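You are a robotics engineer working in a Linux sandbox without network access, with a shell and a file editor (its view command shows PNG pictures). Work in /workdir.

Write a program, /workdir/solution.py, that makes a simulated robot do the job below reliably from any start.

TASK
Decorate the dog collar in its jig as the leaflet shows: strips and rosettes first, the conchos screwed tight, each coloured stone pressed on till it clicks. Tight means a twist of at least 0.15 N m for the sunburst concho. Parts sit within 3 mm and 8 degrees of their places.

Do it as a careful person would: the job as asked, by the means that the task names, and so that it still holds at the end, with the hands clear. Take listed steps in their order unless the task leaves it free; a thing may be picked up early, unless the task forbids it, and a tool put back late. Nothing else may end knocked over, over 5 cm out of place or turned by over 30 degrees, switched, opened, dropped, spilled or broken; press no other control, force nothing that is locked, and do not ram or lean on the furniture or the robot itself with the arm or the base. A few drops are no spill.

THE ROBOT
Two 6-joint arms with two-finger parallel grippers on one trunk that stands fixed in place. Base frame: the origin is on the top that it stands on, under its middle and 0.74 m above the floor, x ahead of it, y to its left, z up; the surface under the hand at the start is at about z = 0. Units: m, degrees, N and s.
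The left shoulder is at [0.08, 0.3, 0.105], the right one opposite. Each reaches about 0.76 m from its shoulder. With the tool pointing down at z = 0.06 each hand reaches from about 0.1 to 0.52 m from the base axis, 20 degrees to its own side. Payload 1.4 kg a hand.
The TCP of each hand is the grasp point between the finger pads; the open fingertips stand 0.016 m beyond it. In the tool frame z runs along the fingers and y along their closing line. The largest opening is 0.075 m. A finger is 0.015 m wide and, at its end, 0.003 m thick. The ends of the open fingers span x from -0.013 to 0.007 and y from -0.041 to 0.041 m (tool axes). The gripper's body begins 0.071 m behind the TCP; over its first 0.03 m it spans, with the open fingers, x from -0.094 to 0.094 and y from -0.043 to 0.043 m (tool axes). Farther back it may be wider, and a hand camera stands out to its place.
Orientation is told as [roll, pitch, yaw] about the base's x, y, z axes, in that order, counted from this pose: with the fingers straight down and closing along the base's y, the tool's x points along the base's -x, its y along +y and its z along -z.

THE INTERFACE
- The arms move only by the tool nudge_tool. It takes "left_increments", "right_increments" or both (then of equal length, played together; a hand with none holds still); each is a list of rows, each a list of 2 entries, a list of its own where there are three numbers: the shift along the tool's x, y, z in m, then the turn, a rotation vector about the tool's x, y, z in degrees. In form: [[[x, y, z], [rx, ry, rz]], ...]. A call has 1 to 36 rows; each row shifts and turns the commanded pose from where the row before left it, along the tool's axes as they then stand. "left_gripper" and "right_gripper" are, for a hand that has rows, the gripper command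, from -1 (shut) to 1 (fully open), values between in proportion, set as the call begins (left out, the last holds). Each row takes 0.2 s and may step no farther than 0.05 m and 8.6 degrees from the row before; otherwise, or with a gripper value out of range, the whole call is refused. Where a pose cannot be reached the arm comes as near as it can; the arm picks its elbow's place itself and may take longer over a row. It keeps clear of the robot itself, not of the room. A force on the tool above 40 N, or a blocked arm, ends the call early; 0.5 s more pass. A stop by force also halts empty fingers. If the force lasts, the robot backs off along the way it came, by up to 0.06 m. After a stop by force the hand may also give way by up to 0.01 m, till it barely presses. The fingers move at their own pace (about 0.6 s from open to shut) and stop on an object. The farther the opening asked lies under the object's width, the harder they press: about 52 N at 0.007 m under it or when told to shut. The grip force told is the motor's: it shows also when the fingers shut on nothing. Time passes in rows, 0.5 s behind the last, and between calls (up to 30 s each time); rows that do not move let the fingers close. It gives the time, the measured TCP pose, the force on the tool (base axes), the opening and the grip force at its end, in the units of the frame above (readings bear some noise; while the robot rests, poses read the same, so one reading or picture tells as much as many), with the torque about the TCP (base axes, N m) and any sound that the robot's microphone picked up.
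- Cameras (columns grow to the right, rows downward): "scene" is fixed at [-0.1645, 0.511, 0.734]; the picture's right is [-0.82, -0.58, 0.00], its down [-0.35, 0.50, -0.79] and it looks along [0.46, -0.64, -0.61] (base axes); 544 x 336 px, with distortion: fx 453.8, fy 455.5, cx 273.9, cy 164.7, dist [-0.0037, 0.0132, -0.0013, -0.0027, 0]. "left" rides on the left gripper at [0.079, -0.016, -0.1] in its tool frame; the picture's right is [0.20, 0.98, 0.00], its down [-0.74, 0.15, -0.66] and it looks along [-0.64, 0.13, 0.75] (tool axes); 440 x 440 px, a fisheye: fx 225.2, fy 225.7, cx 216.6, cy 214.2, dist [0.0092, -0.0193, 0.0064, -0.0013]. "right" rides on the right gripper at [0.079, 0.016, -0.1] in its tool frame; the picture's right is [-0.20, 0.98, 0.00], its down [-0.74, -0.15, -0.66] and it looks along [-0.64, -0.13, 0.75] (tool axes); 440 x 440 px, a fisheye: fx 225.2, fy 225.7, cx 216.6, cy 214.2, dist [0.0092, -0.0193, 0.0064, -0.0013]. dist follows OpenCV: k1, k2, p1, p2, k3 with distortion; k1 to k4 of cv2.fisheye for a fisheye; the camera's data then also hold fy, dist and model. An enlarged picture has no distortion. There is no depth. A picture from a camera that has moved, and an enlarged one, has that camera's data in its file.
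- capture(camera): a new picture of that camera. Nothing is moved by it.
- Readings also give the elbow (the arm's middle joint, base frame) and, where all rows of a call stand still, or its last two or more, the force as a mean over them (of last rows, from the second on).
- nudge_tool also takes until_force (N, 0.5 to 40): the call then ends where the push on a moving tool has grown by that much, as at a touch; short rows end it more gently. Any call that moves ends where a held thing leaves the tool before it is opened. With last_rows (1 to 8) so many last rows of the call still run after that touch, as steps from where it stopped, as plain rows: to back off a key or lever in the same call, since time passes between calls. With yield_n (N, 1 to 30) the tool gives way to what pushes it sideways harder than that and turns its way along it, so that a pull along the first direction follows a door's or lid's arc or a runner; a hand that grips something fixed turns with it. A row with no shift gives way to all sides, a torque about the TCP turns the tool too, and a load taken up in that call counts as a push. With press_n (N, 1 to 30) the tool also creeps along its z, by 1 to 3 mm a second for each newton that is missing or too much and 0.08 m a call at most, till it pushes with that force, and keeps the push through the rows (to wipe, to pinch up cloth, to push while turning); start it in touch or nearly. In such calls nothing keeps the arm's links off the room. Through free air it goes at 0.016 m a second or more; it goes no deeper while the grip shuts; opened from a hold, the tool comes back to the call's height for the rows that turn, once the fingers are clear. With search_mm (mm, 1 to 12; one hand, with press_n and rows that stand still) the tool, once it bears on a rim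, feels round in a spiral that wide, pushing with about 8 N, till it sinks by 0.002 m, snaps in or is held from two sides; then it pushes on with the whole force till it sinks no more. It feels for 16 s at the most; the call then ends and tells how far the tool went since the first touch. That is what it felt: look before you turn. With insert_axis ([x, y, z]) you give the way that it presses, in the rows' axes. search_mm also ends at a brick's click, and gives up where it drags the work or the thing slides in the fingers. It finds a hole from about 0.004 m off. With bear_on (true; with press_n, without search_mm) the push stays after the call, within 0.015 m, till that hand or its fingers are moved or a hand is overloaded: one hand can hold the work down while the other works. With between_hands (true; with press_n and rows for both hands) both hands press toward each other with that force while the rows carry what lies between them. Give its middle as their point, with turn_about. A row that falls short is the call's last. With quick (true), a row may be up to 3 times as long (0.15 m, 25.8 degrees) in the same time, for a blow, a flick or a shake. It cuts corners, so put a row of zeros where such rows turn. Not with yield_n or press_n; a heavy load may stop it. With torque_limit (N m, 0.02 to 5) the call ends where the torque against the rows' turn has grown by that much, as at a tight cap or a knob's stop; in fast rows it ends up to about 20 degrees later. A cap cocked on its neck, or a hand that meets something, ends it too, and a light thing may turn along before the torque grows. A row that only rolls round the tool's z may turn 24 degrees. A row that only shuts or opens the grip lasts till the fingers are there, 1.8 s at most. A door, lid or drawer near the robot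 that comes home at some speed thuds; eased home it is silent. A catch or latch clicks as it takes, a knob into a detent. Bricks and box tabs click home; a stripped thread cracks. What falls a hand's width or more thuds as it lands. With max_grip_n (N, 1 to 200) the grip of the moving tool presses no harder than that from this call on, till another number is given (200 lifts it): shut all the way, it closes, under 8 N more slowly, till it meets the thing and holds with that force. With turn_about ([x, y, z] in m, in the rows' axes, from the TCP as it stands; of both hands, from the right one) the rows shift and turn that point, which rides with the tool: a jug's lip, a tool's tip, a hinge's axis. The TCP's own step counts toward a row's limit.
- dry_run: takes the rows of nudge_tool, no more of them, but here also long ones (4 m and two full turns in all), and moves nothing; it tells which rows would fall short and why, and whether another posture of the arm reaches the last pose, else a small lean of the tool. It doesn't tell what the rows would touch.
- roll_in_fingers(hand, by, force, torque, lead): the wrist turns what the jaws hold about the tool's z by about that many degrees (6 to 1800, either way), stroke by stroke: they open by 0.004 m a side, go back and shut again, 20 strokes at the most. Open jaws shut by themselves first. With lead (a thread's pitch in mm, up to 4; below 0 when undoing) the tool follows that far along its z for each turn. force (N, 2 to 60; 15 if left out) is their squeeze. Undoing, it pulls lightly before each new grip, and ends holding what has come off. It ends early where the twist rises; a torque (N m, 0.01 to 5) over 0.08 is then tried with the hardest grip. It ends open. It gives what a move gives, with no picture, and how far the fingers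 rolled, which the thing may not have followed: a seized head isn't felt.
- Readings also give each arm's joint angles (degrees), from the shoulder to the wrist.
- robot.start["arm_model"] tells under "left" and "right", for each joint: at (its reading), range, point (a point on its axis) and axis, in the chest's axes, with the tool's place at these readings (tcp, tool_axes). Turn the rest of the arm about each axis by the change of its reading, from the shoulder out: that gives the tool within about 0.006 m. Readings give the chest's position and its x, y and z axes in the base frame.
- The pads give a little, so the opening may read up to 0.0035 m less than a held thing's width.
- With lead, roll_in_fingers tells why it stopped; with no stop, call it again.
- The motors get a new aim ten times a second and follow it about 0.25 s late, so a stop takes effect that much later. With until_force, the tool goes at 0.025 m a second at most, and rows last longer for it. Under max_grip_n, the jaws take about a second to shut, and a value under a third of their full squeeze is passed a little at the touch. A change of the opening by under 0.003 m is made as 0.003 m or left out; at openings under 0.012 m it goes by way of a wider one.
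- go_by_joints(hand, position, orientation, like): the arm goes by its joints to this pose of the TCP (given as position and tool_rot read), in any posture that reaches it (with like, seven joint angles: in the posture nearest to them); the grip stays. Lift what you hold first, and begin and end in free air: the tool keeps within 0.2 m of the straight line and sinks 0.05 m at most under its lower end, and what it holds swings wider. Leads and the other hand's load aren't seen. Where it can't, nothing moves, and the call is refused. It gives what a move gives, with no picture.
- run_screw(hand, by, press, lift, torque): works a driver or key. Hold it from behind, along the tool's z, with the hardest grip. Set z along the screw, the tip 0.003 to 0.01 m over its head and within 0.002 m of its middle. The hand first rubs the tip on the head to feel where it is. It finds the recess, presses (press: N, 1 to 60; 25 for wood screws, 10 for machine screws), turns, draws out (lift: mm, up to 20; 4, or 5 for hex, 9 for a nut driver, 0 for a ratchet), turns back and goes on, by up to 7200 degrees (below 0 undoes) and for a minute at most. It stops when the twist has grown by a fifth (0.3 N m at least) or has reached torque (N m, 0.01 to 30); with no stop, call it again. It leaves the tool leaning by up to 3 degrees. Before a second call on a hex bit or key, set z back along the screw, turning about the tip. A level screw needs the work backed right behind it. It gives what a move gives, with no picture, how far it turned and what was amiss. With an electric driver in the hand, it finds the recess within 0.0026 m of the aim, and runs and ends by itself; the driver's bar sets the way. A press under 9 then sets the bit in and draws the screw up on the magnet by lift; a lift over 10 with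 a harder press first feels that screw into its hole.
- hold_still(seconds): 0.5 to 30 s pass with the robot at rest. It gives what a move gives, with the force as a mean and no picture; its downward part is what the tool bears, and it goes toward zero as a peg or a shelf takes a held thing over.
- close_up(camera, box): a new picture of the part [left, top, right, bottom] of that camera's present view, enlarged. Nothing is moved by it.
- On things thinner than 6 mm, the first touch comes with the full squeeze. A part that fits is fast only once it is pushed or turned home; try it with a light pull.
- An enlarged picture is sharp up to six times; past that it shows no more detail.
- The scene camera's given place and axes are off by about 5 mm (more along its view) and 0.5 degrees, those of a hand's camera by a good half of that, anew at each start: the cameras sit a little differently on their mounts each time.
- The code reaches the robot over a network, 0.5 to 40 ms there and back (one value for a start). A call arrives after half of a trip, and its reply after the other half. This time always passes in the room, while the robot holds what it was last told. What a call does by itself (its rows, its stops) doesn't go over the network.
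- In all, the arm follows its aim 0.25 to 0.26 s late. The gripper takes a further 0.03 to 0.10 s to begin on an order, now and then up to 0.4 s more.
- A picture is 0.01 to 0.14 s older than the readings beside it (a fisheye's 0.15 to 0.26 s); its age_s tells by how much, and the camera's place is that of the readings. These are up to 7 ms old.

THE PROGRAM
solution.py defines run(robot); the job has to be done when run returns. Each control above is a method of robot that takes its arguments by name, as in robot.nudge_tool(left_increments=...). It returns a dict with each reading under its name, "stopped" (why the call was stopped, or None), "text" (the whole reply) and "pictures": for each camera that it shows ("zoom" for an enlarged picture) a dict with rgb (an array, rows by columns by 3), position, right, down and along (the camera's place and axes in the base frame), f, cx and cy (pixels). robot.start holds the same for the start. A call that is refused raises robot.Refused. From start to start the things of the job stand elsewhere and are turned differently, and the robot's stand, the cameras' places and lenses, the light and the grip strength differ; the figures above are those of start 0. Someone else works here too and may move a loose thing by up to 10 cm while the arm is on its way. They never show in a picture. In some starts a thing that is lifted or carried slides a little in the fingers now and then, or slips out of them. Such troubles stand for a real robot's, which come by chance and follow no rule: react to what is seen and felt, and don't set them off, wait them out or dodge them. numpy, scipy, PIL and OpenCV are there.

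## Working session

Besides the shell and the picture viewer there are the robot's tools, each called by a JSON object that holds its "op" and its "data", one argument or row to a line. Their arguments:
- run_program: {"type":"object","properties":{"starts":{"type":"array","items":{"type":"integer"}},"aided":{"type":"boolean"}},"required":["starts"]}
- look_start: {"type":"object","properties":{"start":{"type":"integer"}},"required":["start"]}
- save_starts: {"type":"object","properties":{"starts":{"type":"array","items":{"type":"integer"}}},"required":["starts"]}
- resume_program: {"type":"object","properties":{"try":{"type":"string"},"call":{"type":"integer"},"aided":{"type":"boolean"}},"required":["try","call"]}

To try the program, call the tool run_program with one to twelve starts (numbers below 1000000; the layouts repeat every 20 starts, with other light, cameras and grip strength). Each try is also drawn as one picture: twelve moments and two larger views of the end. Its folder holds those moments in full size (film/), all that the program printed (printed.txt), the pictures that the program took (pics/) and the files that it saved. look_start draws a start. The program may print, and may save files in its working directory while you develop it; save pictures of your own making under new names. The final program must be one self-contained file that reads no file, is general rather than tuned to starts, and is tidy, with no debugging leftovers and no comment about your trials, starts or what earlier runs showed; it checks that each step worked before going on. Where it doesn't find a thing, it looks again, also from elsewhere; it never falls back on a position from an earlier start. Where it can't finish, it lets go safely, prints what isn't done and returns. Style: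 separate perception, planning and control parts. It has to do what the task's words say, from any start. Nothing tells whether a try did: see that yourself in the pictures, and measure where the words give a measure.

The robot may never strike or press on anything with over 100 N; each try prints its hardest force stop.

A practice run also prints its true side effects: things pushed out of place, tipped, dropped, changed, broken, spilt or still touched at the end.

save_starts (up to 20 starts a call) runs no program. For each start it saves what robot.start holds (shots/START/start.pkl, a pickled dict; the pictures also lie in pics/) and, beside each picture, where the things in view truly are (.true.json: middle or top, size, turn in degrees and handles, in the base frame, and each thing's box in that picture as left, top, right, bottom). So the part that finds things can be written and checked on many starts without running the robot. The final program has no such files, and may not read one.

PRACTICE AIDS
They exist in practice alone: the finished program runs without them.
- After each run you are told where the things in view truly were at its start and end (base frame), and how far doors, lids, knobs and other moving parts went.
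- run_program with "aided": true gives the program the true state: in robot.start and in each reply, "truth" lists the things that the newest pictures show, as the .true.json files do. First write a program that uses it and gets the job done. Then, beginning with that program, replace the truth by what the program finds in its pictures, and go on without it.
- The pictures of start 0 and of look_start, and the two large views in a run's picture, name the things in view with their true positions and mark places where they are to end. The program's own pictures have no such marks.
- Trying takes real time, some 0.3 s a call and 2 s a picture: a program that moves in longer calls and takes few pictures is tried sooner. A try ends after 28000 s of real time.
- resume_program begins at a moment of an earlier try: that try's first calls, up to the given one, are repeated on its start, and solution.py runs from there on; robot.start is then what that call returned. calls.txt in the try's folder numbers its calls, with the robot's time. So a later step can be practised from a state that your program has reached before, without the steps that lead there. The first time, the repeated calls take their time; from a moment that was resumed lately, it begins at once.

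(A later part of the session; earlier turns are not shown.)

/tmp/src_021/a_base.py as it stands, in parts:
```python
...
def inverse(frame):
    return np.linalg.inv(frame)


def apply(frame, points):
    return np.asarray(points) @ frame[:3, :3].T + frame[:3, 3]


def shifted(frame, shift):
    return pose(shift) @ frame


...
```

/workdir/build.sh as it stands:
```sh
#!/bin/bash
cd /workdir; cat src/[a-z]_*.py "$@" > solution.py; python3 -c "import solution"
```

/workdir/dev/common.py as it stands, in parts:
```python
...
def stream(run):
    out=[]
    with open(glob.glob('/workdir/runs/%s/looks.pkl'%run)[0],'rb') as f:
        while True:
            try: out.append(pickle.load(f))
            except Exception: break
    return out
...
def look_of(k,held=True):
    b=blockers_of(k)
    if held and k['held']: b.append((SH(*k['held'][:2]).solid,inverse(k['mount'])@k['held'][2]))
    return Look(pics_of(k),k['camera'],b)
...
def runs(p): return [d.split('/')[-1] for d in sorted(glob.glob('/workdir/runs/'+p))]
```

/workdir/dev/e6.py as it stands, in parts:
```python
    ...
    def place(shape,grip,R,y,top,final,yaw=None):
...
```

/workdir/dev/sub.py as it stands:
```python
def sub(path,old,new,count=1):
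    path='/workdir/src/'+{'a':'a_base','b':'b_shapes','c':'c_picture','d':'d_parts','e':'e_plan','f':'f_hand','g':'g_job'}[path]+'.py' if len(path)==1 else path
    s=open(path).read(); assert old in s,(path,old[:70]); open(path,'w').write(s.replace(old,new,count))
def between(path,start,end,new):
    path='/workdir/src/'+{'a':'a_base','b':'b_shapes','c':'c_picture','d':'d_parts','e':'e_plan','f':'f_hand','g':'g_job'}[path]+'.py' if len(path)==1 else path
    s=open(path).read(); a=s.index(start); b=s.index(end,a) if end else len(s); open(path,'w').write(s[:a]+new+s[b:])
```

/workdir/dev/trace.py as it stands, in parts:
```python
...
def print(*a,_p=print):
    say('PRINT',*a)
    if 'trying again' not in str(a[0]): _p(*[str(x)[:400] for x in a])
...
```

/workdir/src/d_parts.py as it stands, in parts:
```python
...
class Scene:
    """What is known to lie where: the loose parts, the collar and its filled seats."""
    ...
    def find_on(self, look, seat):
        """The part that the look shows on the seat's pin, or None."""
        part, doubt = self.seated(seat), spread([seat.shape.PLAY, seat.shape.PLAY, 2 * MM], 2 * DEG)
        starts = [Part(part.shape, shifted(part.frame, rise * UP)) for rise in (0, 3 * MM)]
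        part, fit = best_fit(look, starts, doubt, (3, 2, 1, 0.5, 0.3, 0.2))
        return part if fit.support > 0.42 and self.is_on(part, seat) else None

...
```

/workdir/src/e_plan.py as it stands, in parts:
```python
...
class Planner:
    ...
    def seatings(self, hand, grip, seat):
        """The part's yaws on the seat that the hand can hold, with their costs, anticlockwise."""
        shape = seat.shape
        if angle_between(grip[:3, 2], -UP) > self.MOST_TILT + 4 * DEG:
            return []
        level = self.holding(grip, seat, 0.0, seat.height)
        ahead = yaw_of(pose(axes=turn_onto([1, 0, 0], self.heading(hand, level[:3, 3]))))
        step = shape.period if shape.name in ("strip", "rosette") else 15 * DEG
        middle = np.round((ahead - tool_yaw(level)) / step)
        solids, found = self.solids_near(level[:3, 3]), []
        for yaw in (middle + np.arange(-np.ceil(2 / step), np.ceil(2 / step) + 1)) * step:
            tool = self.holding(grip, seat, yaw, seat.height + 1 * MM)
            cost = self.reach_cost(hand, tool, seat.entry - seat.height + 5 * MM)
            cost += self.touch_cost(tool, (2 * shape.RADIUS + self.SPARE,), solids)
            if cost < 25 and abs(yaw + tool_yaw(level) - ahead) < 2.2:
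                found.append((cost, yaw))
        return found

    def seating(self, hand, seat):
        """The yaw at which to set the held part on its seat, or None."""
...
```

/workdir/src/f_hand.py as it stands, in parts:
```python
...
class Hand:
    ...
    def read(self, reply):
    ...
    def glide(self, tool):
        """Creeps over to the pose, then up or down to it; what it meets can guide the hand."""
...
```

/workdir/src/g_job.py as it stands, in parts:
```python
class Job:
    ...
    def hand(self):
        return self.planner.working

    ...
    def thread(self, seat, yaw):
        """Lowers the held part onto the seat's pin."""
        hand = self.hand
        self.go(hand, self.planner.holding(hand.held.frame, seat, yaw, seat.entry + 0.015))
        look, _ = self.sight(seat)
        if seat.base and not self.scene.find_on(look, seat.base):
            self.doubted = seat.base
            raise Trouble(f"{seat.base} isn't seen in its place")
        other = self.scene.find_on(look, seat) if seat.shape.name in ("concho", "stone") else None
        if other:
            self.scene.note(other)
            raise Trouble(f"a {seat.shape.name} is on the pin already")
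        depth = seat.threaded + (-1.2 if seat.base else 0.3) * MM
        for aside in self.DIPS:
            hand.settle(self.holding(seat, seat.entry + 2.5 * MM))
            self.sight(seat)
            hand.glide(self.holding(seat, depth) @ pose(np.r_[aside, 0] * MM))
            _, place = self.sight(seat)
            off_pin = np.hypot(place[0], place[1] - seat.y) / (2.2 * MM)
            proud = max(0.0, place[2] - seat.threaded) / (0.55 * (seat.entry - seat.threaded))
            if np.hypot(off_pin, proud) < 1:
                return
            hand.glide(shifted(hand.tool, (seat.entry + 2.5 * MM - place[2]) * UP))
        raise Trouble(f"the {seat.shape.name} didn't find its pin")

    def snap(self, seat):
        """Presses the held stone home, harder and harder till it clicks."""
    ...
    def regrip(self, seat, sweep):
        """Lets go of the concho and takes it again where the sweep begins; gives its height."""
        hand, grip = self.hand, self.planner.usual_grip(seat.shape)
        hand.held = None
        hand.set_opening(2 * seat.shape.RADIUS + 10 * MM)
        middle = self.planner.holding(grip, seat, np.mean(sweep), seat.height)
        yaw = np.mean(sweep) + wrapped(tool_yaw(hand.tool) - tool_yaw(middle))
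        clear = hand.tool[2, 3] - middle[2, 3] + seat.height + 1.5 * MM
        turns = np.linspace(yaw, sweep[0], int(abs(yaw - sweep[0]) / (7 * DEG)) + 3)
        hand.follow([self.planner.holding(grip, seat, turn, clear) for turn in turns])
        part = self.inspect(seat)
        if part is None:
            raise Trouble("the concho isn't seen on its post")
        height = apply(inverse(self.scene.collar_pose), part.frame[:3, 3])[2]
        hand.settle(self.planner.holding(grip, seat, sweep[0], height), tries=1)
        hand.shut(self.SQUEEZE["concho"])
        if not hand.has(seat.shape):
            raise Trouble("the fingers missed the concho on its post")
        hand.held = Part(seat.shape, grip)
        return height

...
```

```bash
cd /workdir/dev && python3 - <<'EOF'
from sub import *
sub('g','''seat.height + 1.5 * MM
        turns''','''seat.height + 5 * MM
        turns''')
EOF
cd ../runs; f(){ echo == $1; awk -v a=$2 -v b=$3 '$1>=a && $1<=b' $1/verbose.txt | grep -vE "  look|collar" | cut -c1-170; }; f 028_start146 440 500; f 028_start123 788 835
```

```text
== 028_start146
441   on concho [  0.2  -0.1   0.4  -0.0   0.1 -11.1] 0.70
442   settle [ 0.1  0.7  0.9  0.2 -0.1  0.0] F [ 0.4  0.3 -0.5] q [7, 7, -2, 0, 10, 6] [-5, -14, -1, -4, -9, -7]
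444   shut 25 0.0256 26.0
452   shut 200 0.0252 51.4
458   stroke h=17.5 225 [-4, 9, 3, 6, 7, 6, 17, 18, 20, 21, 27, 34] 0.0252
462   on concho [-0.0 -0.2  0.2  0.5  0.1  1.4] 0.79
462 DONE the silver concho +0 mm from the middle t=1103 real=1695
462 GRASP concho -0.054 ('right', 'silver concho [  54.1 -141.0    5.3] t23', '[  47.4 -141.0   23.1] [  0 -20   0]', 0.037, 1.5) 0.4s
463   travel r 3 [  47.4 -141.0   48.1] [  0 -20   0] err [-0.5  3.0  6.0]
466   refresh True silver concho [  55.2 -139.9    5.5] t25
467   discover stone [44.6 29.6] white stone [45.2 31.4 12.1] t169 0.62
467   refresh True white stone [45.2 31.4 12.1] t169
468   discover stone [97.4 74.8] None 0.25
469   discover stone [  28.8 -288.8] None 0.37
469 GRASP concho -0.054 ('right', 'silver concho [  55.2 -139.9    5.5] t25', '[  48.4 -140.0   23.3] [  1 -20   0]', 0.037, 1.0) 0.5s
470   settle [-0.2  0.3 -0.2  0.0  0.0 -0.0] F [ 0.2 -0.4  0.5] q [10, 18, 0, 2, 7, 16] [-7, -15, -1, -4, -8, -11]
472   refresh True silver concho [  55.3 -139.9    5.5] t25
474   glide [ 0.6 -0.1  0.2 -0.1 -0.1  0.1] F [ 0.8  0.2 -0.1] q [3, 17, -6, 2, 14, -8] [-7, -15, -1, -4, -8, -11]
476   shut 25 0.0259 26.1
478   travel r 3 [ -2.3 -52.7  55.2] [170   5   0] err [ 1.9 -2.3  1.2]
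480   held firm 0.57 [ 1.4  0.0 -0.1  0.2  0.6  0.3] [ 1.6 -0.0 17.7]
480   PART at [ 3.9 -2.8 37.8] tilt 1.3
480   on rosette [-0.3 -0.0  2.3 -0.4 -0.7 -0.2] 0.78
480   on concho [ 0.0  0.1  2.7  0.5 -1.0 -0.0] 0.72
480 TROUBLE a concho is on the pin already
480 PRINT the silver concho -54 mm from the middle: a concho is on the pin already; trying again
483   JUMP r [ 0.0 -1.3 -4.1]
483 REST [ 76.8 -39.4  25.9] [170   6   0] 0.3292645035177022 0.5s
484   travel r 3 [ 76.8 -39.4  40.9] [170   6   0] err [-1.8  0.4  5.0]
486   held firm 0.7 [ 0.2  0.1 -0.4  0.0 -0.2  0.0] [ 1.8  0.1 17.3]
488   glide [-0.1 -0.3  2.1  0.1 -0.2 -0.1] F [-0.3 -1.5 -0.7] q [12, -18, 2, 19, 22, 26] [-7, -15, -1, -4, -8, -11]
489   glide [ 0.9 -0.1  3.7  0.1 -0.2  0.1] F [ 0.5 -0.1  1.1] q [-1, -20, -33, 53, 19, -8] [-7, -15, -1, -4, -8, -11]
490   glide [ 1.4 -0.6  1.8 -0.0 -0.2 -0.1] F [0.5 1.4 1.5] q [-8, 2, -21, 29, 24, 6] [-7, -15, -1, -4, -8, -11]
494   refresh True silver concho [ 81.3 -40.7   8.0] t0
495   discover stone [139.5 134.2] None 0.10
495 GRASP concho -0.054 ('left', 'silver concho [ -0.3 -53.0  19.4] t1', '[ -0.5 -53.0  38.3] [0 0 0]', 0.037, 0.8) 0.4s
496   travel r 3 [   8.0 -370.0  140.0] [0 0 0] err [ 0.7 -0.3 -3.0]
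497   travel l 3 [ -0.5 -53.0  63.3] [0 0 0] err [0.5 1.5 6.4]
500   on concho None 0.05
500   discover concho [ -0.4 -53.1] None 0.13
500   refresh False silver concho [ -0.3 -53.0  19.4] t1
500 GRASP concho -0.054 ('left', 'silver concho [ 81.3 -40.7   8.0] t0', '[ 81.3 -40.7  27.0] [0 0 0]', 0.037, 0.9) 0.5s
== 028_start123
789   travel r 3 [219.7 224.6  43.9] [-60   0   6] err [-0.3  1.9  9.8]
792   refresh True white stone [222.8 224.8   0.0] t0
793   discover stone [-1.3 61.2] None 0.34
793 GRASP stone -0.096 ('right', 'white stone [222.8 224.8   0.0] t0', '[221.4 224.1  18.9] [-60   0   6]', 0.026, 11.4) 2.7s
795   settle [ 0.0 -0.3 -0.4 -0.1 -0.2 -0.1] F [2.6 2.8 0.1] q [3, -16, 79, -39, 17, 16] [-1, 6, -50, 25, -5, -9]
797   refresh True white stone [222.8 225.3   1.0] t0
799   glide [ 0.4  1.3  1.3 -0.1 -0.1 -0.0] F [ 0.1  0.0 -0.3] q [11, 40, -66, 46, 16, 22] [-1, 6, -50, 25, -5, -9]
800   glide [ 0.9  0.6  4.2  0.2 -0.2 -0.0] F [-1.7 -1.8  0.5] q [-2, -16, -22, 23, 3, 8] [-1, 6, -50, 25, -5, -9]
801   glide [ 3.0  2.6  5.4  0.6 -0.5 -0.0] F [0.0 0.4 0.8] q [-4, 32, -134, 43, -7, 6] [-1, 6, -50, 25, -5, -9]
801 TROUBLE the fingers didn't get down beside the stone
801 PRINT the white stone -96 mm from the middle: the fingers didn't get down beside the stone; trying again
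805   JUMP r [ 0.2 -0.0 -0.4]
807   discover stone [-3.7 61.5] None 0.35
807 GRASP stone -0.096 ('right', 'white stone [222.8 225.3   1.0] t0', '[219.7 226.1  19.7] [165  12   0]', 0.026, 10.8) 1.9s
809   travel r 3 [219.7 226.1  44.7] [165  12   0] err [ 1.8 -0.8 -6.4]
812   refresh True white stone [224.0 227.3   1.8] t0
812 GRASP stone -0.096 ('right', 'white stone [224.0 227.3   1.8] t0', '[220.9 228.1  20.5] [165  12   0]', 0.026, 10.5) 2.6s
814   settle [ 0.2  0.3 -0.3 -0.2  0.1 -0.0] F [-0.2  0.1 -0.3] q [-5, 42, -49, 25, -2, 1] [6, -15, 2, 7, 3, 1]
816   refresh True white stone [224.3 227.3   1.8] t0
818   glide [-0.2  0.6  2.8  0.2 -0.2 -0.1] F [-1.8 -2.8  0.7] q [4, -9, -15, 6, 8, 18] [6, -15, 2, 7, 3, 1]
819   glide [ 0.2 -0.1  3.7  0.1 -0.4  0.1] F [-0.5 -0.2  0.5] q [0, -41, 30, -19, 26, -7] [6, -15, 2, 7, 3, 1]
820   glide [ 0.9  1.3  4.6  0.2 -0.5  0.2] F [-2.8 -3.3 -1.1] q [1, -6, -54, 20, 22, -18] [6, -15, 2, 7, 3, 1]
820 TROUBLE the fingers didn't get down beside the stone
820 PRINT the white stone -96 mm from the middle: the fingers didn't get down beside the stone; trying again
824   JUMP r [ 0.1 -0.3 -2.3]
825 GRASP stone -0.096 ('right', 'white stone [224.3 227.3   1.8] t0', '[221.2 228.1  20.5] [165  12   0]', 0.026, 14.8) 3.2s
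826   travel r 1 [221.2 228.1  45.5] [165  12   0] err [-0.1  0.3  1.7]
829   refresh True white stone [225.0 227.5   2.5] t0
829 GRASP stone -0.096 ('right', 'white stone [225.0 227.5   2.5] t0', '[221.9 228.3  21.1] [165  12   0]', 0.026, 14.9) 4.4s
831   settle [-0.3  0.2 -0.7 -0.1  0.1  0.1] F [ 0.6 -0.6 -0.1] q [-1, 39, -27, 30, -10, -3] [2, -27, 13, -18, 7, 0]
833   refresh True white stone [225.2 227.5   2.4] t0
835   glide [-0.9 -0.4  2.2  0.1  0.2  0.0] F [-0.5 -0.6  0.2] q [-3, -3, -13, 49, -25, -3] [2, -27, 13, -18, 7, 0]
```

```bash
cd /workdir/runs; f(){ echo == $1; awk -v a=$2 -v b=$3 '$1>=a && $1<=b' $1/verbose.txt | grep -vE "  look" | cut -c1-130; }; f 028_start145 232 365 | grep -vE "held|collar"
```

```text
== 028_start145
232   refresh True teal rosette [ 86.0 194.3  16.0] t0
232 GRASP rosette -0.054 ('right', 'teal rosette [ 86.0 194.3  16.0] t0', '[ 85.9 194.3  31.5] [-30   0   0]', 0.0465, 1.0) 0.3s
233   settle [ 0.6 -0.3 -0.3 -0.1 -0.0 -0.0] F [ 1.7  0.7 -0.6] q [-1, 25, -4, 3, 8, -1] [-2, -21, 1, -3, -3, -3]
235   refresh True teal rosette [ 85.8 194.2  16.0] t0
237   glide [-0.4 -0.5  0.5  0.0 -0.1  0.0] F [-1.4 -0.9 -1.0] q [1, -2, 20, -2, 4, -1] [-2, -21, 1, -3, -3, -3]
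239   shut 15 0.0353 14.5
241   travel r 3 [  1.3 -54.4  52.0] [-30   0   0] err [ 1.3 -1.1  2.6]
243   PART at [ 1.2  0.2 40.7] tilt 0.6
244   settle [-0.6 -0.2 -0.4  0.1  0.0  0.0] F [-0.3  0.5  0.1] q [-14, 9, 17, -3, -10, -17] [4, -16, -6, 0, 2, 5]
246   PART at [-0.4 -0.5 24.9] tilt 0.3
248   glide [ 2.3  1.7  5.1  0.5 -0.4 -0.3] F [-0.9  0.2  5.1] q [-3, -17, -96, 88, -43, 23] [4, -16, -6, 0, 2, 5]
250   PART at [ 2.4  1.2 21.3] tilt 4.2
252   glide [-0.3  0.0  0.1 -0.0 -0.0  0.1] F [ 0.2  0.4 -0.7] q [0, 10, 7, 5, -2, -11] [4, -16, -6, 0, 2, 5]
253   settle [ 0.1 -0.0 -0.4  0.1  0.1 -0.2] F [ 0.6 -1.0  0.6] q [-15, 26, 10, -8, -8, 0] [9, -20, -8, 3, 5, 3]
255   PART at [ 0.1 -0.2 25.1] tilt 0.2
257   glide [ 2.7  1.2  4.6  0.3 -0.8 -0.1] F [-1.1 -1.1  3.7] q [7, -41, -69, 48, -22, 21] [9, -20, -8, 3, 5, 3]
259   PART at [ 3.1  0.9 21.2] tilt 6.9
261   glide [-0.6 -0.2 -0.0  0.0  0.2  0.1] F [ 1.3  0.4 -0.8] q [-15, 33, 3, 12, -9, -19] [9, -20, -8, 3, 5, 3]
263   settle [0.0 0.2 0.3 0.1 0.1 0.2] F [ 2.0  0.3 -0.5] q [-20, 35, -3, 10, -14, -21] [21, -25, -5, -6, 8, 12]
265   PART at [-0.7 -0.0 25.5] tilt 0.6
267   glide [ 3.0  0.9  8.6  0.4 -0.9  0.1] F [-1.8  0.1  8.4] q [-29, -53, -150, 146, -46, -19] [21, -25, -5, -6, 8, 12]
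269   PART at [ 2.8  1.5 24.1] tilt 1.6
271   glide [-0.0  0.4  0.3 -0.0 -0.2  0.1] F [0.9 0.9 0.5] q [0, -2, 9, 6, -3, -3] [21, -25, -5, -6, 8, 12]
273   settle [ 0.8  0.4  0.6 -0.1 -0.2 -0.0] F [ 2.2 -0.7 -0.1] q [15, 11, -10, 2, 7, 20] [2, -11, 1, -4, 2, -3]
275   PART at [ 0.0 -0.3 24.9] tilt 0.1
277   glide [ 2.3  1.6  7.9  0.4 -0.6 -0.0] F [-0.8 -1.2  9.0] q [20, -39, -155, 147, -34, 37] [2, -11, 1, -4, 2, -3]
279   PART at [ 3.5  1.5 24.0] tilt 1.1
281   glide [ 1.4  0.1  1.4  0.1 -0.4  0.0] F [-0.3  0.5  0.3] q [-9, -5, -22, -1, -11, -6] [2, -11, 1, -4, 2, -3]
282   settle [ 0.5  0.4 -0.0  0.1 -0.0  0.1] F [0.4 0.0 0.7] q [2, 26, -5, -10, -13, -5] [1, -17, 3, 2, 6, 0]
284   PART at [ 0.2 -0.1 24.0] tilt 0.3
286   glide [ 2.2  0.5  8.6  0.2 -1.0  0.2] F [-0.9 -0.9 11.1] q [2, -89, -150, 154, -26, -15] [1, -17, 3, 2, 6, 0]
288   PART at [ 2.8  1.5 24.0] tilt 1.2
290   glide [ 0.3 -0.1  0.8  0.1 -0.3 -0.1] F [0.2 0.2 0.8] q [-12, -15, -5, 5, -12, -3] [1, -17, 3, 2, 6, 0]
291   settle [ 0.3 -0.4  0.5 -0.1 -0.2  0.1] F [-1.7  0.4 -0.4] q [-10, 3, -10, 3, -5, -23] [4, -11, 6, 0, 6, 9]
293   PART at [ 0.2 -0.8 25.4] tilt 0.1
295   glide [ 2.6  1.1  9.0  0.3 -0.8 -0.0] F [-0.6 -1.6 11.5] q [12, -70, -172, 164, -25, 16] [4, -11, 6, 0, 6, 9]
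297   PART at [ 2.5  0.5 24.1] tilt 1.1
299   glide [ 0.5 -0.2  0.4 -0.0 -0.2 -0.2] F [ 1.6  0.3 -0.3] q [-10, -8, -6, -3, 1, 3] [4, -11, 6, 0, 6, 9]
301   settle [-0.4 -0.7 -0.3 -0.1  0.3  0.1] F [-0.2  0.0  0.4] q [-18, 25, -16, 19, 0, -36] [7, -7, 11, -10, 2, 20]
303   PART at [-1.0 -0.2 24.2] tilt 0.6
305   glide [ 1.8  0.8  8.6  0.3 -0.6 -0.1] F [-1.2 -1.5  9.7] q [-4, -74, -170, 186, -26, -4] [7, -7, 11, -10, 2, 20]
307   PART at [ 1.4  1.3 24.1] tilt 1.1
309   glide [ 0.8 -0.5  0.7 -0.0 -0.2 -0.2] F [1.1 0.3 0.2] q [-26, -5, -20, 10, 2, -21] [7, -7, 11, -10, 2, 20]
310   settle [ 0.3  0.2  0.1  0.0 -0.1 -0.1] F [ 1.2  0.1 -1.1] q [-2, 0, -9, 4, -3, -7] [5, -4, 10, -8, 2, 15]
312   PART at [-0.5  0.7 24.5] tilt 0.2
314   glide [ 1.0  1.3  7.7  0.5 -0.3 -0.1] F [-2.5 -2.0 10.3] q [-7, -54, -156, 178, -47, 2] [5, -4, 10, -8, 2, 15]
316   PART at [ 3.3  0.1 24.2] tilt 1.2
318   glide [ 1.7  0.3  0.9  0.1 -0.6 -0.3] F [ 0.0 -0.3  0.0] q [-6, -25, -11, -20, -6, 11] [5, -4, 10, -8, 2, 15]
318 TROUBLE the rosette didn't find its pin
318 PRINT the teal rosette -54 mm from the middle: the rosette didn't find its pin; trying again
321   JUMP r [-1.2  0.1 -3.3]
321 REST [ 79.9 -99.9  24.5] [-34   0   0] 0.6697983300661583 0.7s
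322   travel r 3 [ 79.9 -99.9  39.5] [-34   0   0] err [0.9 3.5 4.0]
326   glide [ 0.1  0.8  2.3  0.0 -0.4 -0.3] F [-0.5  0.9  2.1] q [6, -60, -9, 30, -9, 23] [5, -4, 10, -8, 2, 15]
327   glide [-0.1  1.1  4.3  0.2 -0.4 -0.2] F [0.1 0.2 3.5] q [6, -80, -36, 82, -23, 13] [5, -4, 10, -8, 2, 15]
328   glide [-0.0  0.5  1.6  0.3 -0.1 -0.2] F [0.2 0.1 1.5] q [-12, -19, -24, 40, -28, -6] [5, -4, 10, -8, 2, 15]
332   refresh True teal rosette [  79.7 -100.0    8.0] t0
333   discover stone [ -24.7 -289.9] None 0.38
334   discover stone [  24.0 -289.8] None 0.34
335   discover stone [   0.8 -289.9] None 0.43
335 GRASP rosette -0.054 ('right', 'teal rosette [  79.7 -100.0    8.0] t0', '[  79.6 -100.0   24.9] [-30   0   0]', 0.0465, 1.9) 
336   travel r 1 [  79.6 -100.0   49.9] [-30   0   0] err [-1.6 -1.2 -2.6]
339   refresh True teal rosette [ 79.7 -99.7   8.0] t0
340   discover stone [ -20.8 -289.9] None 0.39
341   discover stone [   7.2 -289.9] None 0.47
342   discover stone [  20.4 -289.7] None 0.39
342 GRASP rosette -0.054 ('right', 'teal rosette [ 79.7 -99.7   8.0] t0', '[ 79.7 -99.6  24.9] [-30   0   0]', 0.0465, 1.9) 1.6s
344   settle [ 0.9  0.0 -0.6  0.1 -0.2  0.0] F [ 0.1  0.0 -1.2] q [-1, 11, 4, -27, -11, -4] [-1, -7, -1, 8, 7, 0]
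346   refresh True teal rosette [ 79.7 -99.6   8.0] t0
348   glide [-1.1  0.5  1.2  0.1  0.1  0.1] F [-2.1 -0.1 -0.4] q [6, -12, -5, 33, -17, -10] [-1, -7, -1, 8, 7, 0]
349   glide [-1.3  0.6  2.1  0.1  0.1  0.1] F [1.6 0.3 2.3] q [11, -37, -6, 49, -13, -5] [-1, -7, -1, 8, 7, 0]
351   shut 15 0.0353 13.7
353   travel r 3 [ -0.5 -52.7  54.7] [-28   0   0] err [-0.1 -0.2  2.1]
355   PART at [-0.6 -1.4 38.8] tilt 0.3
356   settle [-0.1 -0.4  0.2 -0.1 -0.2 -0.1] F [-0.3 -0.4  0.2] q [1, -22, 10, -7, 9, 9] [-1, 5, -5, 7, 0, -3]
358   PART at [-0.1 -0.2 25.3] tilt 0.5
360   glide [-1.0  0.2  0.1  0.0  0.3  0.1] F [-0.7  0.0  0.8] q [6, 1, 3, 13, -9, 3] [-1, 5, -5, 7, 0, -3]
362   PART at [-0.3  0.1 15.0] tilt 1.2
```

```bash
cd /workdir/runs; f(){ echo == $1; awk -v a=$2 -v b=$3 '$1>=a && $1<=b' $1/verbose.txt | cut -c1-150; }; f 028_start145 240 290 | grep -E "held|collar|look"; f 028_start145 350 365 | grep -E "held|collar|look"; cd ../dev; cat v1.py b5.py
```

```text
243   look r [-0.3  1.4  1.3  0.1 -0.1  0.1] 0.86
243   held firm 1.0 [ 0.2 -0.0  0.4  0.4  0.3  0.0] [ 0.6 -0.0 15.4]
243   collar [ 0.9 -0.1 -0.3  0.0 -0.2  0.1] 0.70
246   look r [ 0.3 -0.4 -0.3  0.3 -0.1  0.0] 0.84
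246   held firm 1.0 [-0.0 -0.1  0.2  0.3  0.1  0.1] [ 0.5 -0.1 15.6]
246   collar [ 1.0 -0.2 -0.8  0.1 -0.3  0.1] 0.70
250   look r [-0.2 -0.4 -0.1  0.1  0.0 -0.0] 0.84
250   held firm 1.0 [-0.4 -0.0 -1.5  5.0  1.4 -1.0] [ 0.2 -0.2 14.1]
250   collar [ 1.1 -0.3 -1.1  0.2 -0.3  0.1] 0.64
255   look r [ 0.2 -0.0 -0.4 -0.0 -0.1 -0.0] 0.92
255   held firm 1.0 [ 0.1  0.0 -0.2  0.2  0.2  0.0] [ 0.3 -0.2 13.9]
255   collar [ 1.3 -0.1 -1.5  0.2 -0.4  0.1] 0.69
259   look r [-0.1  0.2  0.3  0.1  0.1  0.1] 0.89
259   held firm 0.99 [-0.6  0.0 -1.9  6.0  5.7 -1.0] [-0.2 -0.4 12.0]
259   collar [ 1.2  0.0 -1.3  0.2 -0.4  0.1] 0.72
265   look r [-1.4 -0.6  1.3 -0.1  0.5  0.1] 0.86
265   held firm 0.99 [ 0.1  0.0 -0.2  0.3  0.2  0.0] [-0.0 -0.4 11.8]
265   collar [ 0.2 -0.2  0.2  0.1 -0.1  0.2] 0.85
269   look r [ 0.4  0.0  1.0  0.2 -0.4  0.1] 0.82
269   held firm 0.98 [ 0.0  0.0 -0.1  0.0  0.0 -0.0] [ 0.0 -0.4 11.8]
269   collar [ 0.2 -0.2  0.3  0.2 -0.1  0.2] 0.80
275   look r [-0.5 -0.5 -1.2 -0.1  0.3 -0.1] 0.82
275   held firm 0.99 [ 0.0 -0.0 -0.0  0.1 -0.0 -0.0] [ 0.0 -0.4 11.8]
275   collar [ 0.5  0.0  0.2  0.2 -0.1  0.2] 0.79
279   look r [ 0.4  0.3  1.4  0.0 -0.3  0.1] 0.82
279   held firm 0.98 [ 0.0  0.0 -0.0  0.0  0.0 -0.0] [ 0.0 -0.4 11.7]
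279   collar [ 0.6  0.1  0.3  0.2 -0.1  0.2] 0.76
284   look r [-0.2 -0.3 -1.2 -0.1  0.3 -0.0] 0.83
284   held firm 0.98 [-0.0 -0.0  0.1  0.0  0.0 -0.0] [-0.0 -0.4 11.8]
284   collar [ 0.6  0.2  0.3  0.1 -0.1  0.2] 0.85
288   look r [-0.0  0.3  0.6  0.1 -0.1 -0.0] 0.80
288   held firm 0.98 [ 0.0 -0.0 -0.0  0.1  0.0 -0.0] [ 0.0 -0.4 11.8]
288   collar [ 0.6  0.3  0.3  0.1 -0.2  0.2] 0.80
355   look r [ 0.3 -1.1 -0.8 -0.1  0.1 -0.1] 0.85
355   held firm 1.0 [ 0.1 -0.0  0.6  0.3  0.2  0.1] [-1.1 -0.1 17.1]
355   collar [ 1.2  0.9  0.0  0.0 -0.3  0.1] 0.66
358   look r [ 0.1  0.2 -0.7  0.0 -0.0  0.2] 0.85
358   held firm 1.0 [-0.0 -0.0  0.1  0.1  0.0  0.1] [-1.1 -0.1 17.2]
358   collar [ 1.4  0.8 -0.6  0.0 -0.2  0.1] 0.66
362   look r [-0.2  0.1  0.4  0.0  0.0 -0.0] 0.85
362   held firm 0.95 [-0.0  0.0 -0.1 -0.1 -1.3 -0.0] [-1.2 -0.1 17.1]
362   collar [ 0.5  1.1 -0.4 -0.0 -0.2 -0.1] 0.72
from common import *
# usage: v1.py RUN n1 n2 ... : the enlarged (or wide, with a 'w' suffix) pictures
A=stream(sys.argv[1]); ims=[]
for a in sys.argv[2:]:
    w=a.endswith('w'); n=int(a.rstrip('w')); k=min(A,key=lambda k:abs(k['n']-n)); l=look_of(k)
    ims.append(show(l,0 if w else -1,size=400,gamma=0.6,label='%d'%k['n']))
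sheet(ims,min(3,len(ims)))
from common import *
# held part overlay: b5.py RUN n...
A=stream(sys.argv[1]); ims=[]
for n in map(int,sys.argv[2:]):
    i=min(range(len(A)),key=lambda i:abs(A[i]['n']-n)); k=A[i]; l=hand_look(k)
    nxt=A[i+1] if A[i+1]['held'] else k
    p=Part(SH(*nxt['held'][:2]),nxt['held'][2]); up=UP@(k['camera']@inverse(k['mount']))[:3,:3]
    ims.append(show2(l,-1,p.edges(l.eye,up),p.middle,(p.middle,p.shape.SPAN+0.012),600,label=str(k['n'])))
sheet(ims,2)
```

```bash
cd /workdir/dev; python3 v1.py 028_start145 246 250 259 265 269 362
```

```text
(no output)
```

View /workdir/pics/m1.png

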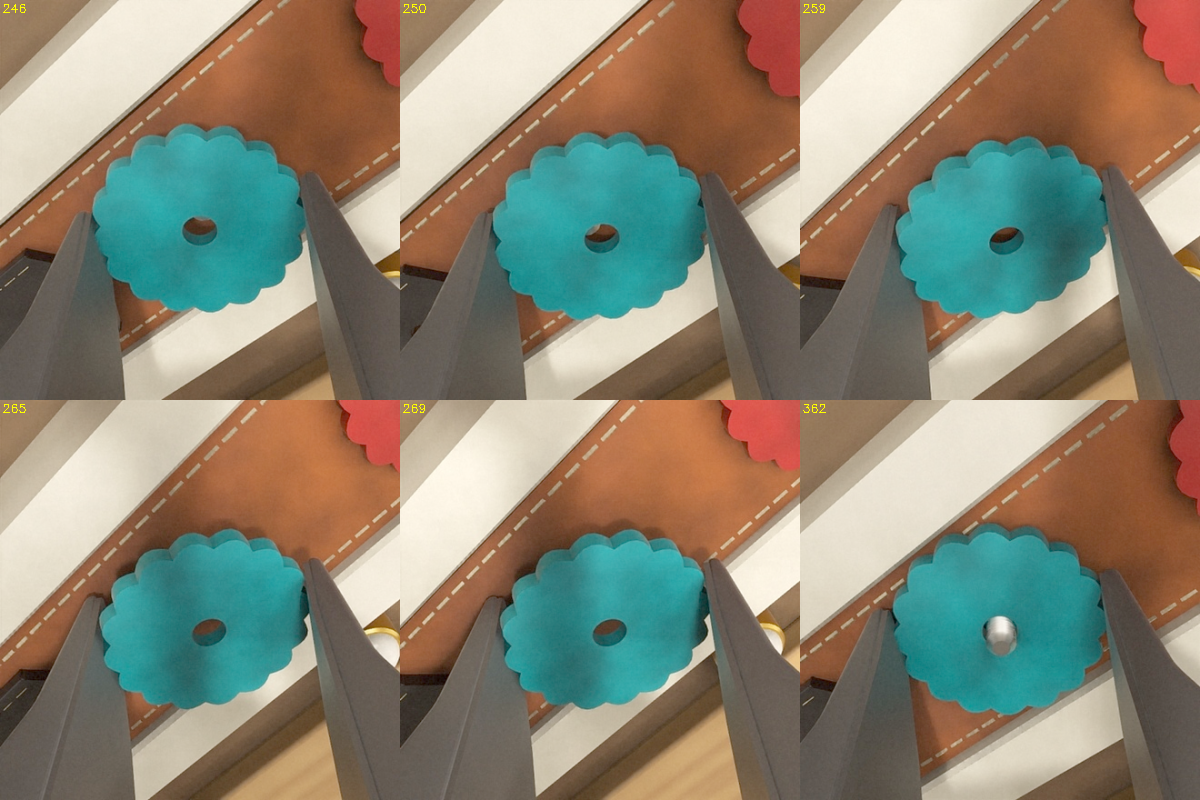

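```bash
cd /workdir/dev; cat common.py | head -70; grep -h -B1 "on the pin already" ../runs/02[5-8]_*/verbose.txt | grep " on "
```

```text
import sys,pickle,time,glob
exec(''.join(open(f).read() for f in sorted(glob.glob('/workdir/src/[a-z]_*.py'))))
from scipy.optimize import least_squares
np.set_printoptions(suppress=True,linewidth=200,precision=2)
_best_fit,_cheapest,_fit_edges,_find_held=best_fit,cheapest,fit_edges,find_held; _FITS=[]
def best_fit(*a):
    r=_best_fit(*a); identify.fit=Scene.find_on_fit=r[1]; _FITS.append(r); del _FITS[:-3]; return r
def cheapest(*a):
    r=_cheapest(*a); Planner.last_cost=r[0]; return r
def fit_edges(*a):
    r=fit_mount.fit=_fit_edges(*a); return r
def find_held(look,held):
    _FITS.clear(); r=_find_held(look,held); find_held.info=[]
    for name,(p,f) in zip(('firm','slid'),_FITS): find_held.info+=[name,f.support,twist_of(p.frame@inverse(held.frame),held.middle)]
    return r
U=np.array([MM]*3+[DEG]*3)
def mkpic(d):
    p=Picture.__new__(Picture); p.__dict__.update(d); p.rgb=np.asarray(p.rgb,np.float32); return p
def mklook(k):
    return Look([mkpic(d) for d in k['look']['pictures']],k['look']['camera'],[(s,inverse(k['mount'])) for s in Gripper.fingers(k['opening'])+[Gripper.BODY]])
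def notes(pattern,name='look'):
    out=[]
    for d in sorted(glob.glob('/workdir/runs/'+pattern)):
        try: log=pickle.load(open(d+'/log.pkl','rb'))
        except FileNotFoundError: continue
        for n,k,r in log:
            if n=='note' and k==name: r['dir']=d.split('/')[-1]; out.append(r)
    return out
def show(look,i,edges=None,crop=None,size=None,gamma=0.8,label=None):
    p=look.pictures[i]; im=(255*(np.clip(p.rgb[:,:,::-1],0,255)/255)**gamma).astype(np.uint8); o=np.zeros(2)
    if crop is not None:
        c=p.project(look.local(crop[0])); r=crop[1]*p.focal[0]/np.linalg.norm(crop[0]-look.eye); o=np.round(c-r); n=int(2*r)
        im=cv2.warpAffine(im,np.array([[1,0,-o[0]],[0,1,-o[1]]]),(n,n))
    s=(size or im.shape[1])/im.shape[1]; im=cv2.resize(im,None,fx=s,fy=s,interpolation=cv2.INTER_CUBIC if s>1 else cv2.INTER_AREA)
    if size: im=cv2.resize(im,(size,size))
    if edges is not None:
        e=edges[~look.hidden(edges.points)]
        for u in p.project(look.local(e.points)):
            u=(u-o+.5)*s-.5
            if abs(u).max()<3000: cv2.circle(im,tuple(np.round(u*8).astype(int)),6,(0,255,0),-1,cv2.LINE_AA,3)
    if label: cv2.putText(im,label,(2,12),0,0.4,(0,255,255),1)
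    return im
def sheet(ims,cols,name='/workdir/pics/m1.png'):
    ims=list(ims); ims+=[np.zeros_like(ims[0])]*(-len(ims)%cols)
    cv2.imwrite(name,np.vstack([np.hstack(ims[i:i+cols]) for i in range(0,len(ims),cols)]))
def measure_idx(look,edges,reach,pivot):
    """dev version: returns index, pulls, offsets, steepness"""
    idx=np.arange(len(edges)); keep=~look.hidden(edges.points,0.7*MM); out=[]
    for picture in sorted(look.pictures,key=lambda p:-p.focal[0]):
        shown=keep&picture.shows(picture.project(look.local(edges.points))); keep&=~shown
        if not shown.any(): continue
        r=Look([picture],look.camera).measure(edges[shown],reach,pivot); out.append(np.c_[r,idx[shown]])
    return np.vstack(out) if out else np.zeros((0,10))
def bundle(items,make,v0,sd,reaches,names=None):
    """items: dict(look, frame, cov, pivot); make(v,item)->shape with edges(eye); frames get refined"""
    v=np.array(v0,float); sd=np.array(sd,float)
    for it in items: it['tw']=np.zeros(6)
    for reach in reaches:
        H=np.diag(sd**-2.); g=-(v-v0)/sd**2; keep=[]; allr=[]; cache={}
        def shapes(it):
            key=it.get('key')
            if key not in cache: cache[key]=[make(v,it)]+[make(v+1e-3*np.eye(len(v))[j],it) for j in range(len(v))]
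            return cache[key]
        for it in items:
            l=it['look']; F=motion(it['tw'],it['pivot'])@it['frame']; eye=apply(inverse(F),l.eye); S=shapes(it); e=S[0].edges(eye); ew=e.moved(F)
            r=measure_idx(l,ew,reach*MM,it['pivot']); it['n']=len(r); r=r[r[:,7]>2.5]; i=r[:,9].astype(int); D=[]
            for s in S[1:]:
                e2=s.edges(eye); D.append((((e2.points-e.points)@F[:3,:3].T)[i]*r[:,:3]).sum(1)/1e-3 if len(e2)==len(e) else np.zeros(len(i)))
            A=r[:,:6]; B=np.clip(np.array(D).T,-40,40); y=r[:,6]; nz=np.maximum(0.5,r[:,8]/4); Pi=np.linalg.inv(it['cov']); st=np.zeros(6)
            for soft in (3,2,1,1):
480   on concho [ 0.0  0.1  2.7  0.5 -1.0 -0.0] 0.72
480 TROUBLE a concho is on the pin already
480 PRINT the silver concho -54 mm from the middle: a concho is on the pin already; trying again
```

```bash
cd /workdir/dev; sed -n '/^def stream/,$p' common.py | head -50; python3 v1.py 028_start146 480 480w
```

```text
def stream(run):
    out=[]
    with open(glob.glob('/workdir/runs/%s/looks.pkl'%run)[0],'rb') as f:
        while True:
            try: out.append(pickle.load(f))
            except Exception: break
    return out
def SH(name,colour): return {'strip':Strip,'concho':Concho,'rosette':Rosette,'stone':Stone}[name](colour)
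def pics_of(k): return [mkpic(dict(d,rgb=cv2.imdecode(d['rgb'],1))) for d in k['pics']]
def blockers_of(k): return [(s,inverse(k['mount'])) for s in Gripper.fingers(k['opening'])+[Gripper.BODY]]
def look_of(k,held=True):
    b=blockers_of(k)
    if held and k['held']: b.append((SH(*k['held'][:2]).solid,inverse(k['mount'])@k['held'][2]))
    return Look(pics_of(k),k['camera'],b)
def hand_look(k): return Look(pics_of(k),k['mount'],blockers_of(k))
def show2(look,i,edges,pivot,crop,size,reach=0.2*MM,label=None):
    """edges that match in green, the others in red"""
    p=look.pictures[i]; im=show(look,i,None,crop,size,0.6,label)
    c=p.project(look.local(crop[0])); r=crop[1]*p.focal[0]/np.linalg.norm(crop[0]-look.eye); o=np.round(c-r); s=size/int(2*r)
    m=measure_idx(look,edges,reach,pivot)
    for row in m:
        u=(p.project(look.local(edges.points[int(row[9])]))-o+.5)*s-.5; ok=abs(row[6])<0.9 and row[7]>3
        if abs(u).max()<3000: cv2.circle(im,tuple(np.round(u*8).astype(int)),9,(0,255,0) if ok else (0,0,255),-1,cv2.LINE_AA,3)
    return im
ORG={0:(.19,-.10),1:(.24,.05),2:(.24,-.05),3:(.19,-.15),4:(.24,-.05),5:(.19,-.20),6:(.24,.05),7:(.19,0),8:(.19,-.10),9:(.24,-.15),10:(.19,-.10),11:(.19,0),12:(.24,0),13:(.19,0),14:(.24,-.05),15:(.24,.05),16:(.24,-.15),17:(.24,.05),18:(.24,0),19:(.24,-.15)}
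def origin(run): return np.r_[ORG[int(run.split('start')[-1])%20],0]
def runs(p): return [d.split('/')[-1] for d in sorted(glob.glob('/workdir/runs/'+p))]
```

View /workdir/pics/m1.png

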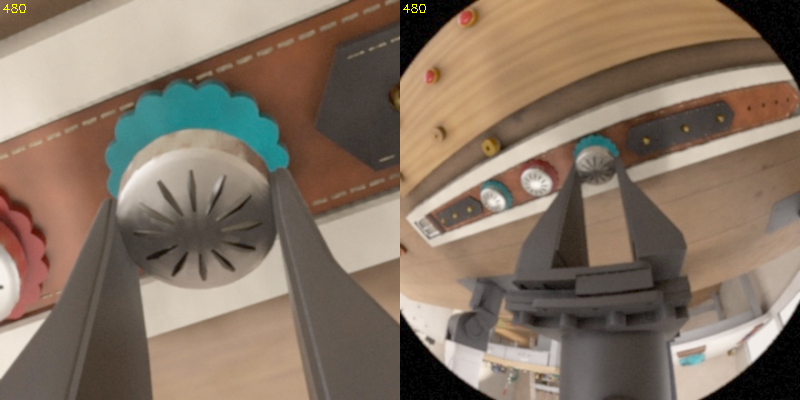

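```bash
cd /workdir/dev; cat > u2.py <<'EOF'
from common import *
import re
res={}
for run in runs('028_*'):
    A={k['n']:k for k in stream(run) if k['tag']=='look'}
    lines=open('/workdir/runs/%s/verbose.txt'%run).read().split('\n')
    for ln in lines:
        m=re.match(r'(\d+) +on (\w+) (None|\[)',ln)
        if not m or int(m[1]) not in A: continue
        k=A[int(m[1])]; name=m[2]; held=bool(k['held'])
        if name=='concho' and not held and np.random.rand()>0.15: continue
        sc=Scene(np.eye(4)); sc.collar_pose=k['collar']; l=look_of(k)
        tool=k['camera']@inverse(k['mount']); tip=apply(tool,[0,0,0.016])
        seat=min([s for s in sc.seats if s.shape.name==name],key=lambda s:abs(s.y-tip[1]))
        p=sc.find_on(l,seat); f=Scene.find_on_fit
        res.setdefault((name,held,m[3]!='None'),[]).append((f.matched,f.in_view,round(f.support,2)))
for k,v in res.items():
    v=np.array(v); print(k,len(v),'matched',np.percentile(v[:,0],[0,10,50,90,100]),'view',np.percentile(v[:,1],[0,50,100]),'support',np.percentile(v[:,2],[0,10,50,90,100]))
EOF
time python3 u2.py
```

```text
('strip', False, True) 24 matched [226.  252.6 262.5 267.7 273. ] view [275. 292. 292.] support [0.81 0.88 0.9  0.93 0.93]
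('rosette', False, True) 36 matched [45.  52.5 75.5 78.5 81. ] view [89. 89. 90.] support [0.51 0.59 0.84 0.89 0.91]
('rosette', True, True) 37 matched [10. 23. 32. 40. 49.] view [36. 42. 64.] support [0.25 0.53 0.68 0.85 0.88]
('concho', True, False) 36 matched [0. 0. 1. 3. 5.] view [14. 49. 80.] support [0.   0.   0.03 0.06 0.14]
('concho', False, True) 46 matched [100. 113. 123. 134. 146.] view [168. 168. 168.] support [0.6  0.68 0.73 0.8  0.87]
('strip', True, True) 72 matched [ 54.  109.1 154.  181.9 213. ] view [ 88.  252.5 286. ] support [0.45 0.56 0.66 0.74 0.86]
('stone', True, False) 72 matched [0.  1.  3.  5.9 7. ] view [ 24.   73.5 110. ] support [0.   0.01 0.04 0.11 0.26]
('stone', False, True) 72 matched [36.  60.1 69.  77.9 82. ] view [ 79. 109. 114.] support [0.38 0.57 0.65 0.73 0.8 ]
('concho', True, True) 1 matched [14. 14. 14. 14. 14.] view [18. 18. 18.] support [0.78 0.78 0.78 0.78 0.78]
real	1m4.464s
user	1m4.150s
sys	0m0.398s
```

```bash
cd /workdir/dev && python3 - <<'EOF'
from sub import *
sub('g','''            hand.glide(shifted(hand.tool, (seat.entry + 2.5 * MM - place[2]) * UP))
''','''            hand.glide(shifted(hand.tool, (seat.entry + 2.5 * MM - place[2]) * UP))
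            if self.planner.seating(hand, seat) is None:
                break
''')
EOF
cd .. && ./build.sh dev/trace.py && N=40 python3 dev/smoke.py 0; mkdir -p dev/old/src_030 && cp src/*.py dev/old/src_030/; sed -n '/def regrip/,/return height/p' src/g_job.py
```

```text
    def regrip(self, seat, sweep):
        """Lets go of the concho and takes it again where the sweep begins; gives its height."""
        hand, grip = self.hand, self.planner.usual_grip(seat.shape)
        hand.held = None
        hand.set_opening(2 * seat.shape.RADIUS + 10 * MM)
        middle = self.planner.holding(grip, seat, np.mean(sweep), seat.height)
        yaw = np.mean(sweep) + wrapped(tool_yaw(hand.tool) - tool_yaw(middle))
        clear = hand.tool[2, 3] - middle[2, 3] + seat.height + 5 * MM
        turns = np.linspace(yaw, sweep[0], int(abs(yaw - sweep[0]) / (7 * DEG)) + 3)
        hand.follow([self.planner.holding(grip, seat, turn, clear) for turn in turns])
        part = self.inspect(seat)
        if part is None:
            raise Trouble("the concho isn't seen on its post")
        height = apply(inverse(self.scene.collar_pose), part.frame[:3, 3])[2]
        hand.settle(self.planner.holding(grip, seat, sweep[0], height), tries=1)
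        hand.shut(self.SQUEEZE["concho"])
        if not hand.has(seat.shape):
            raise Trouble("the fingers missed the concho on its post")
        hand.held = Part(seat.shape, grip)
        return heightsmoke ok
```

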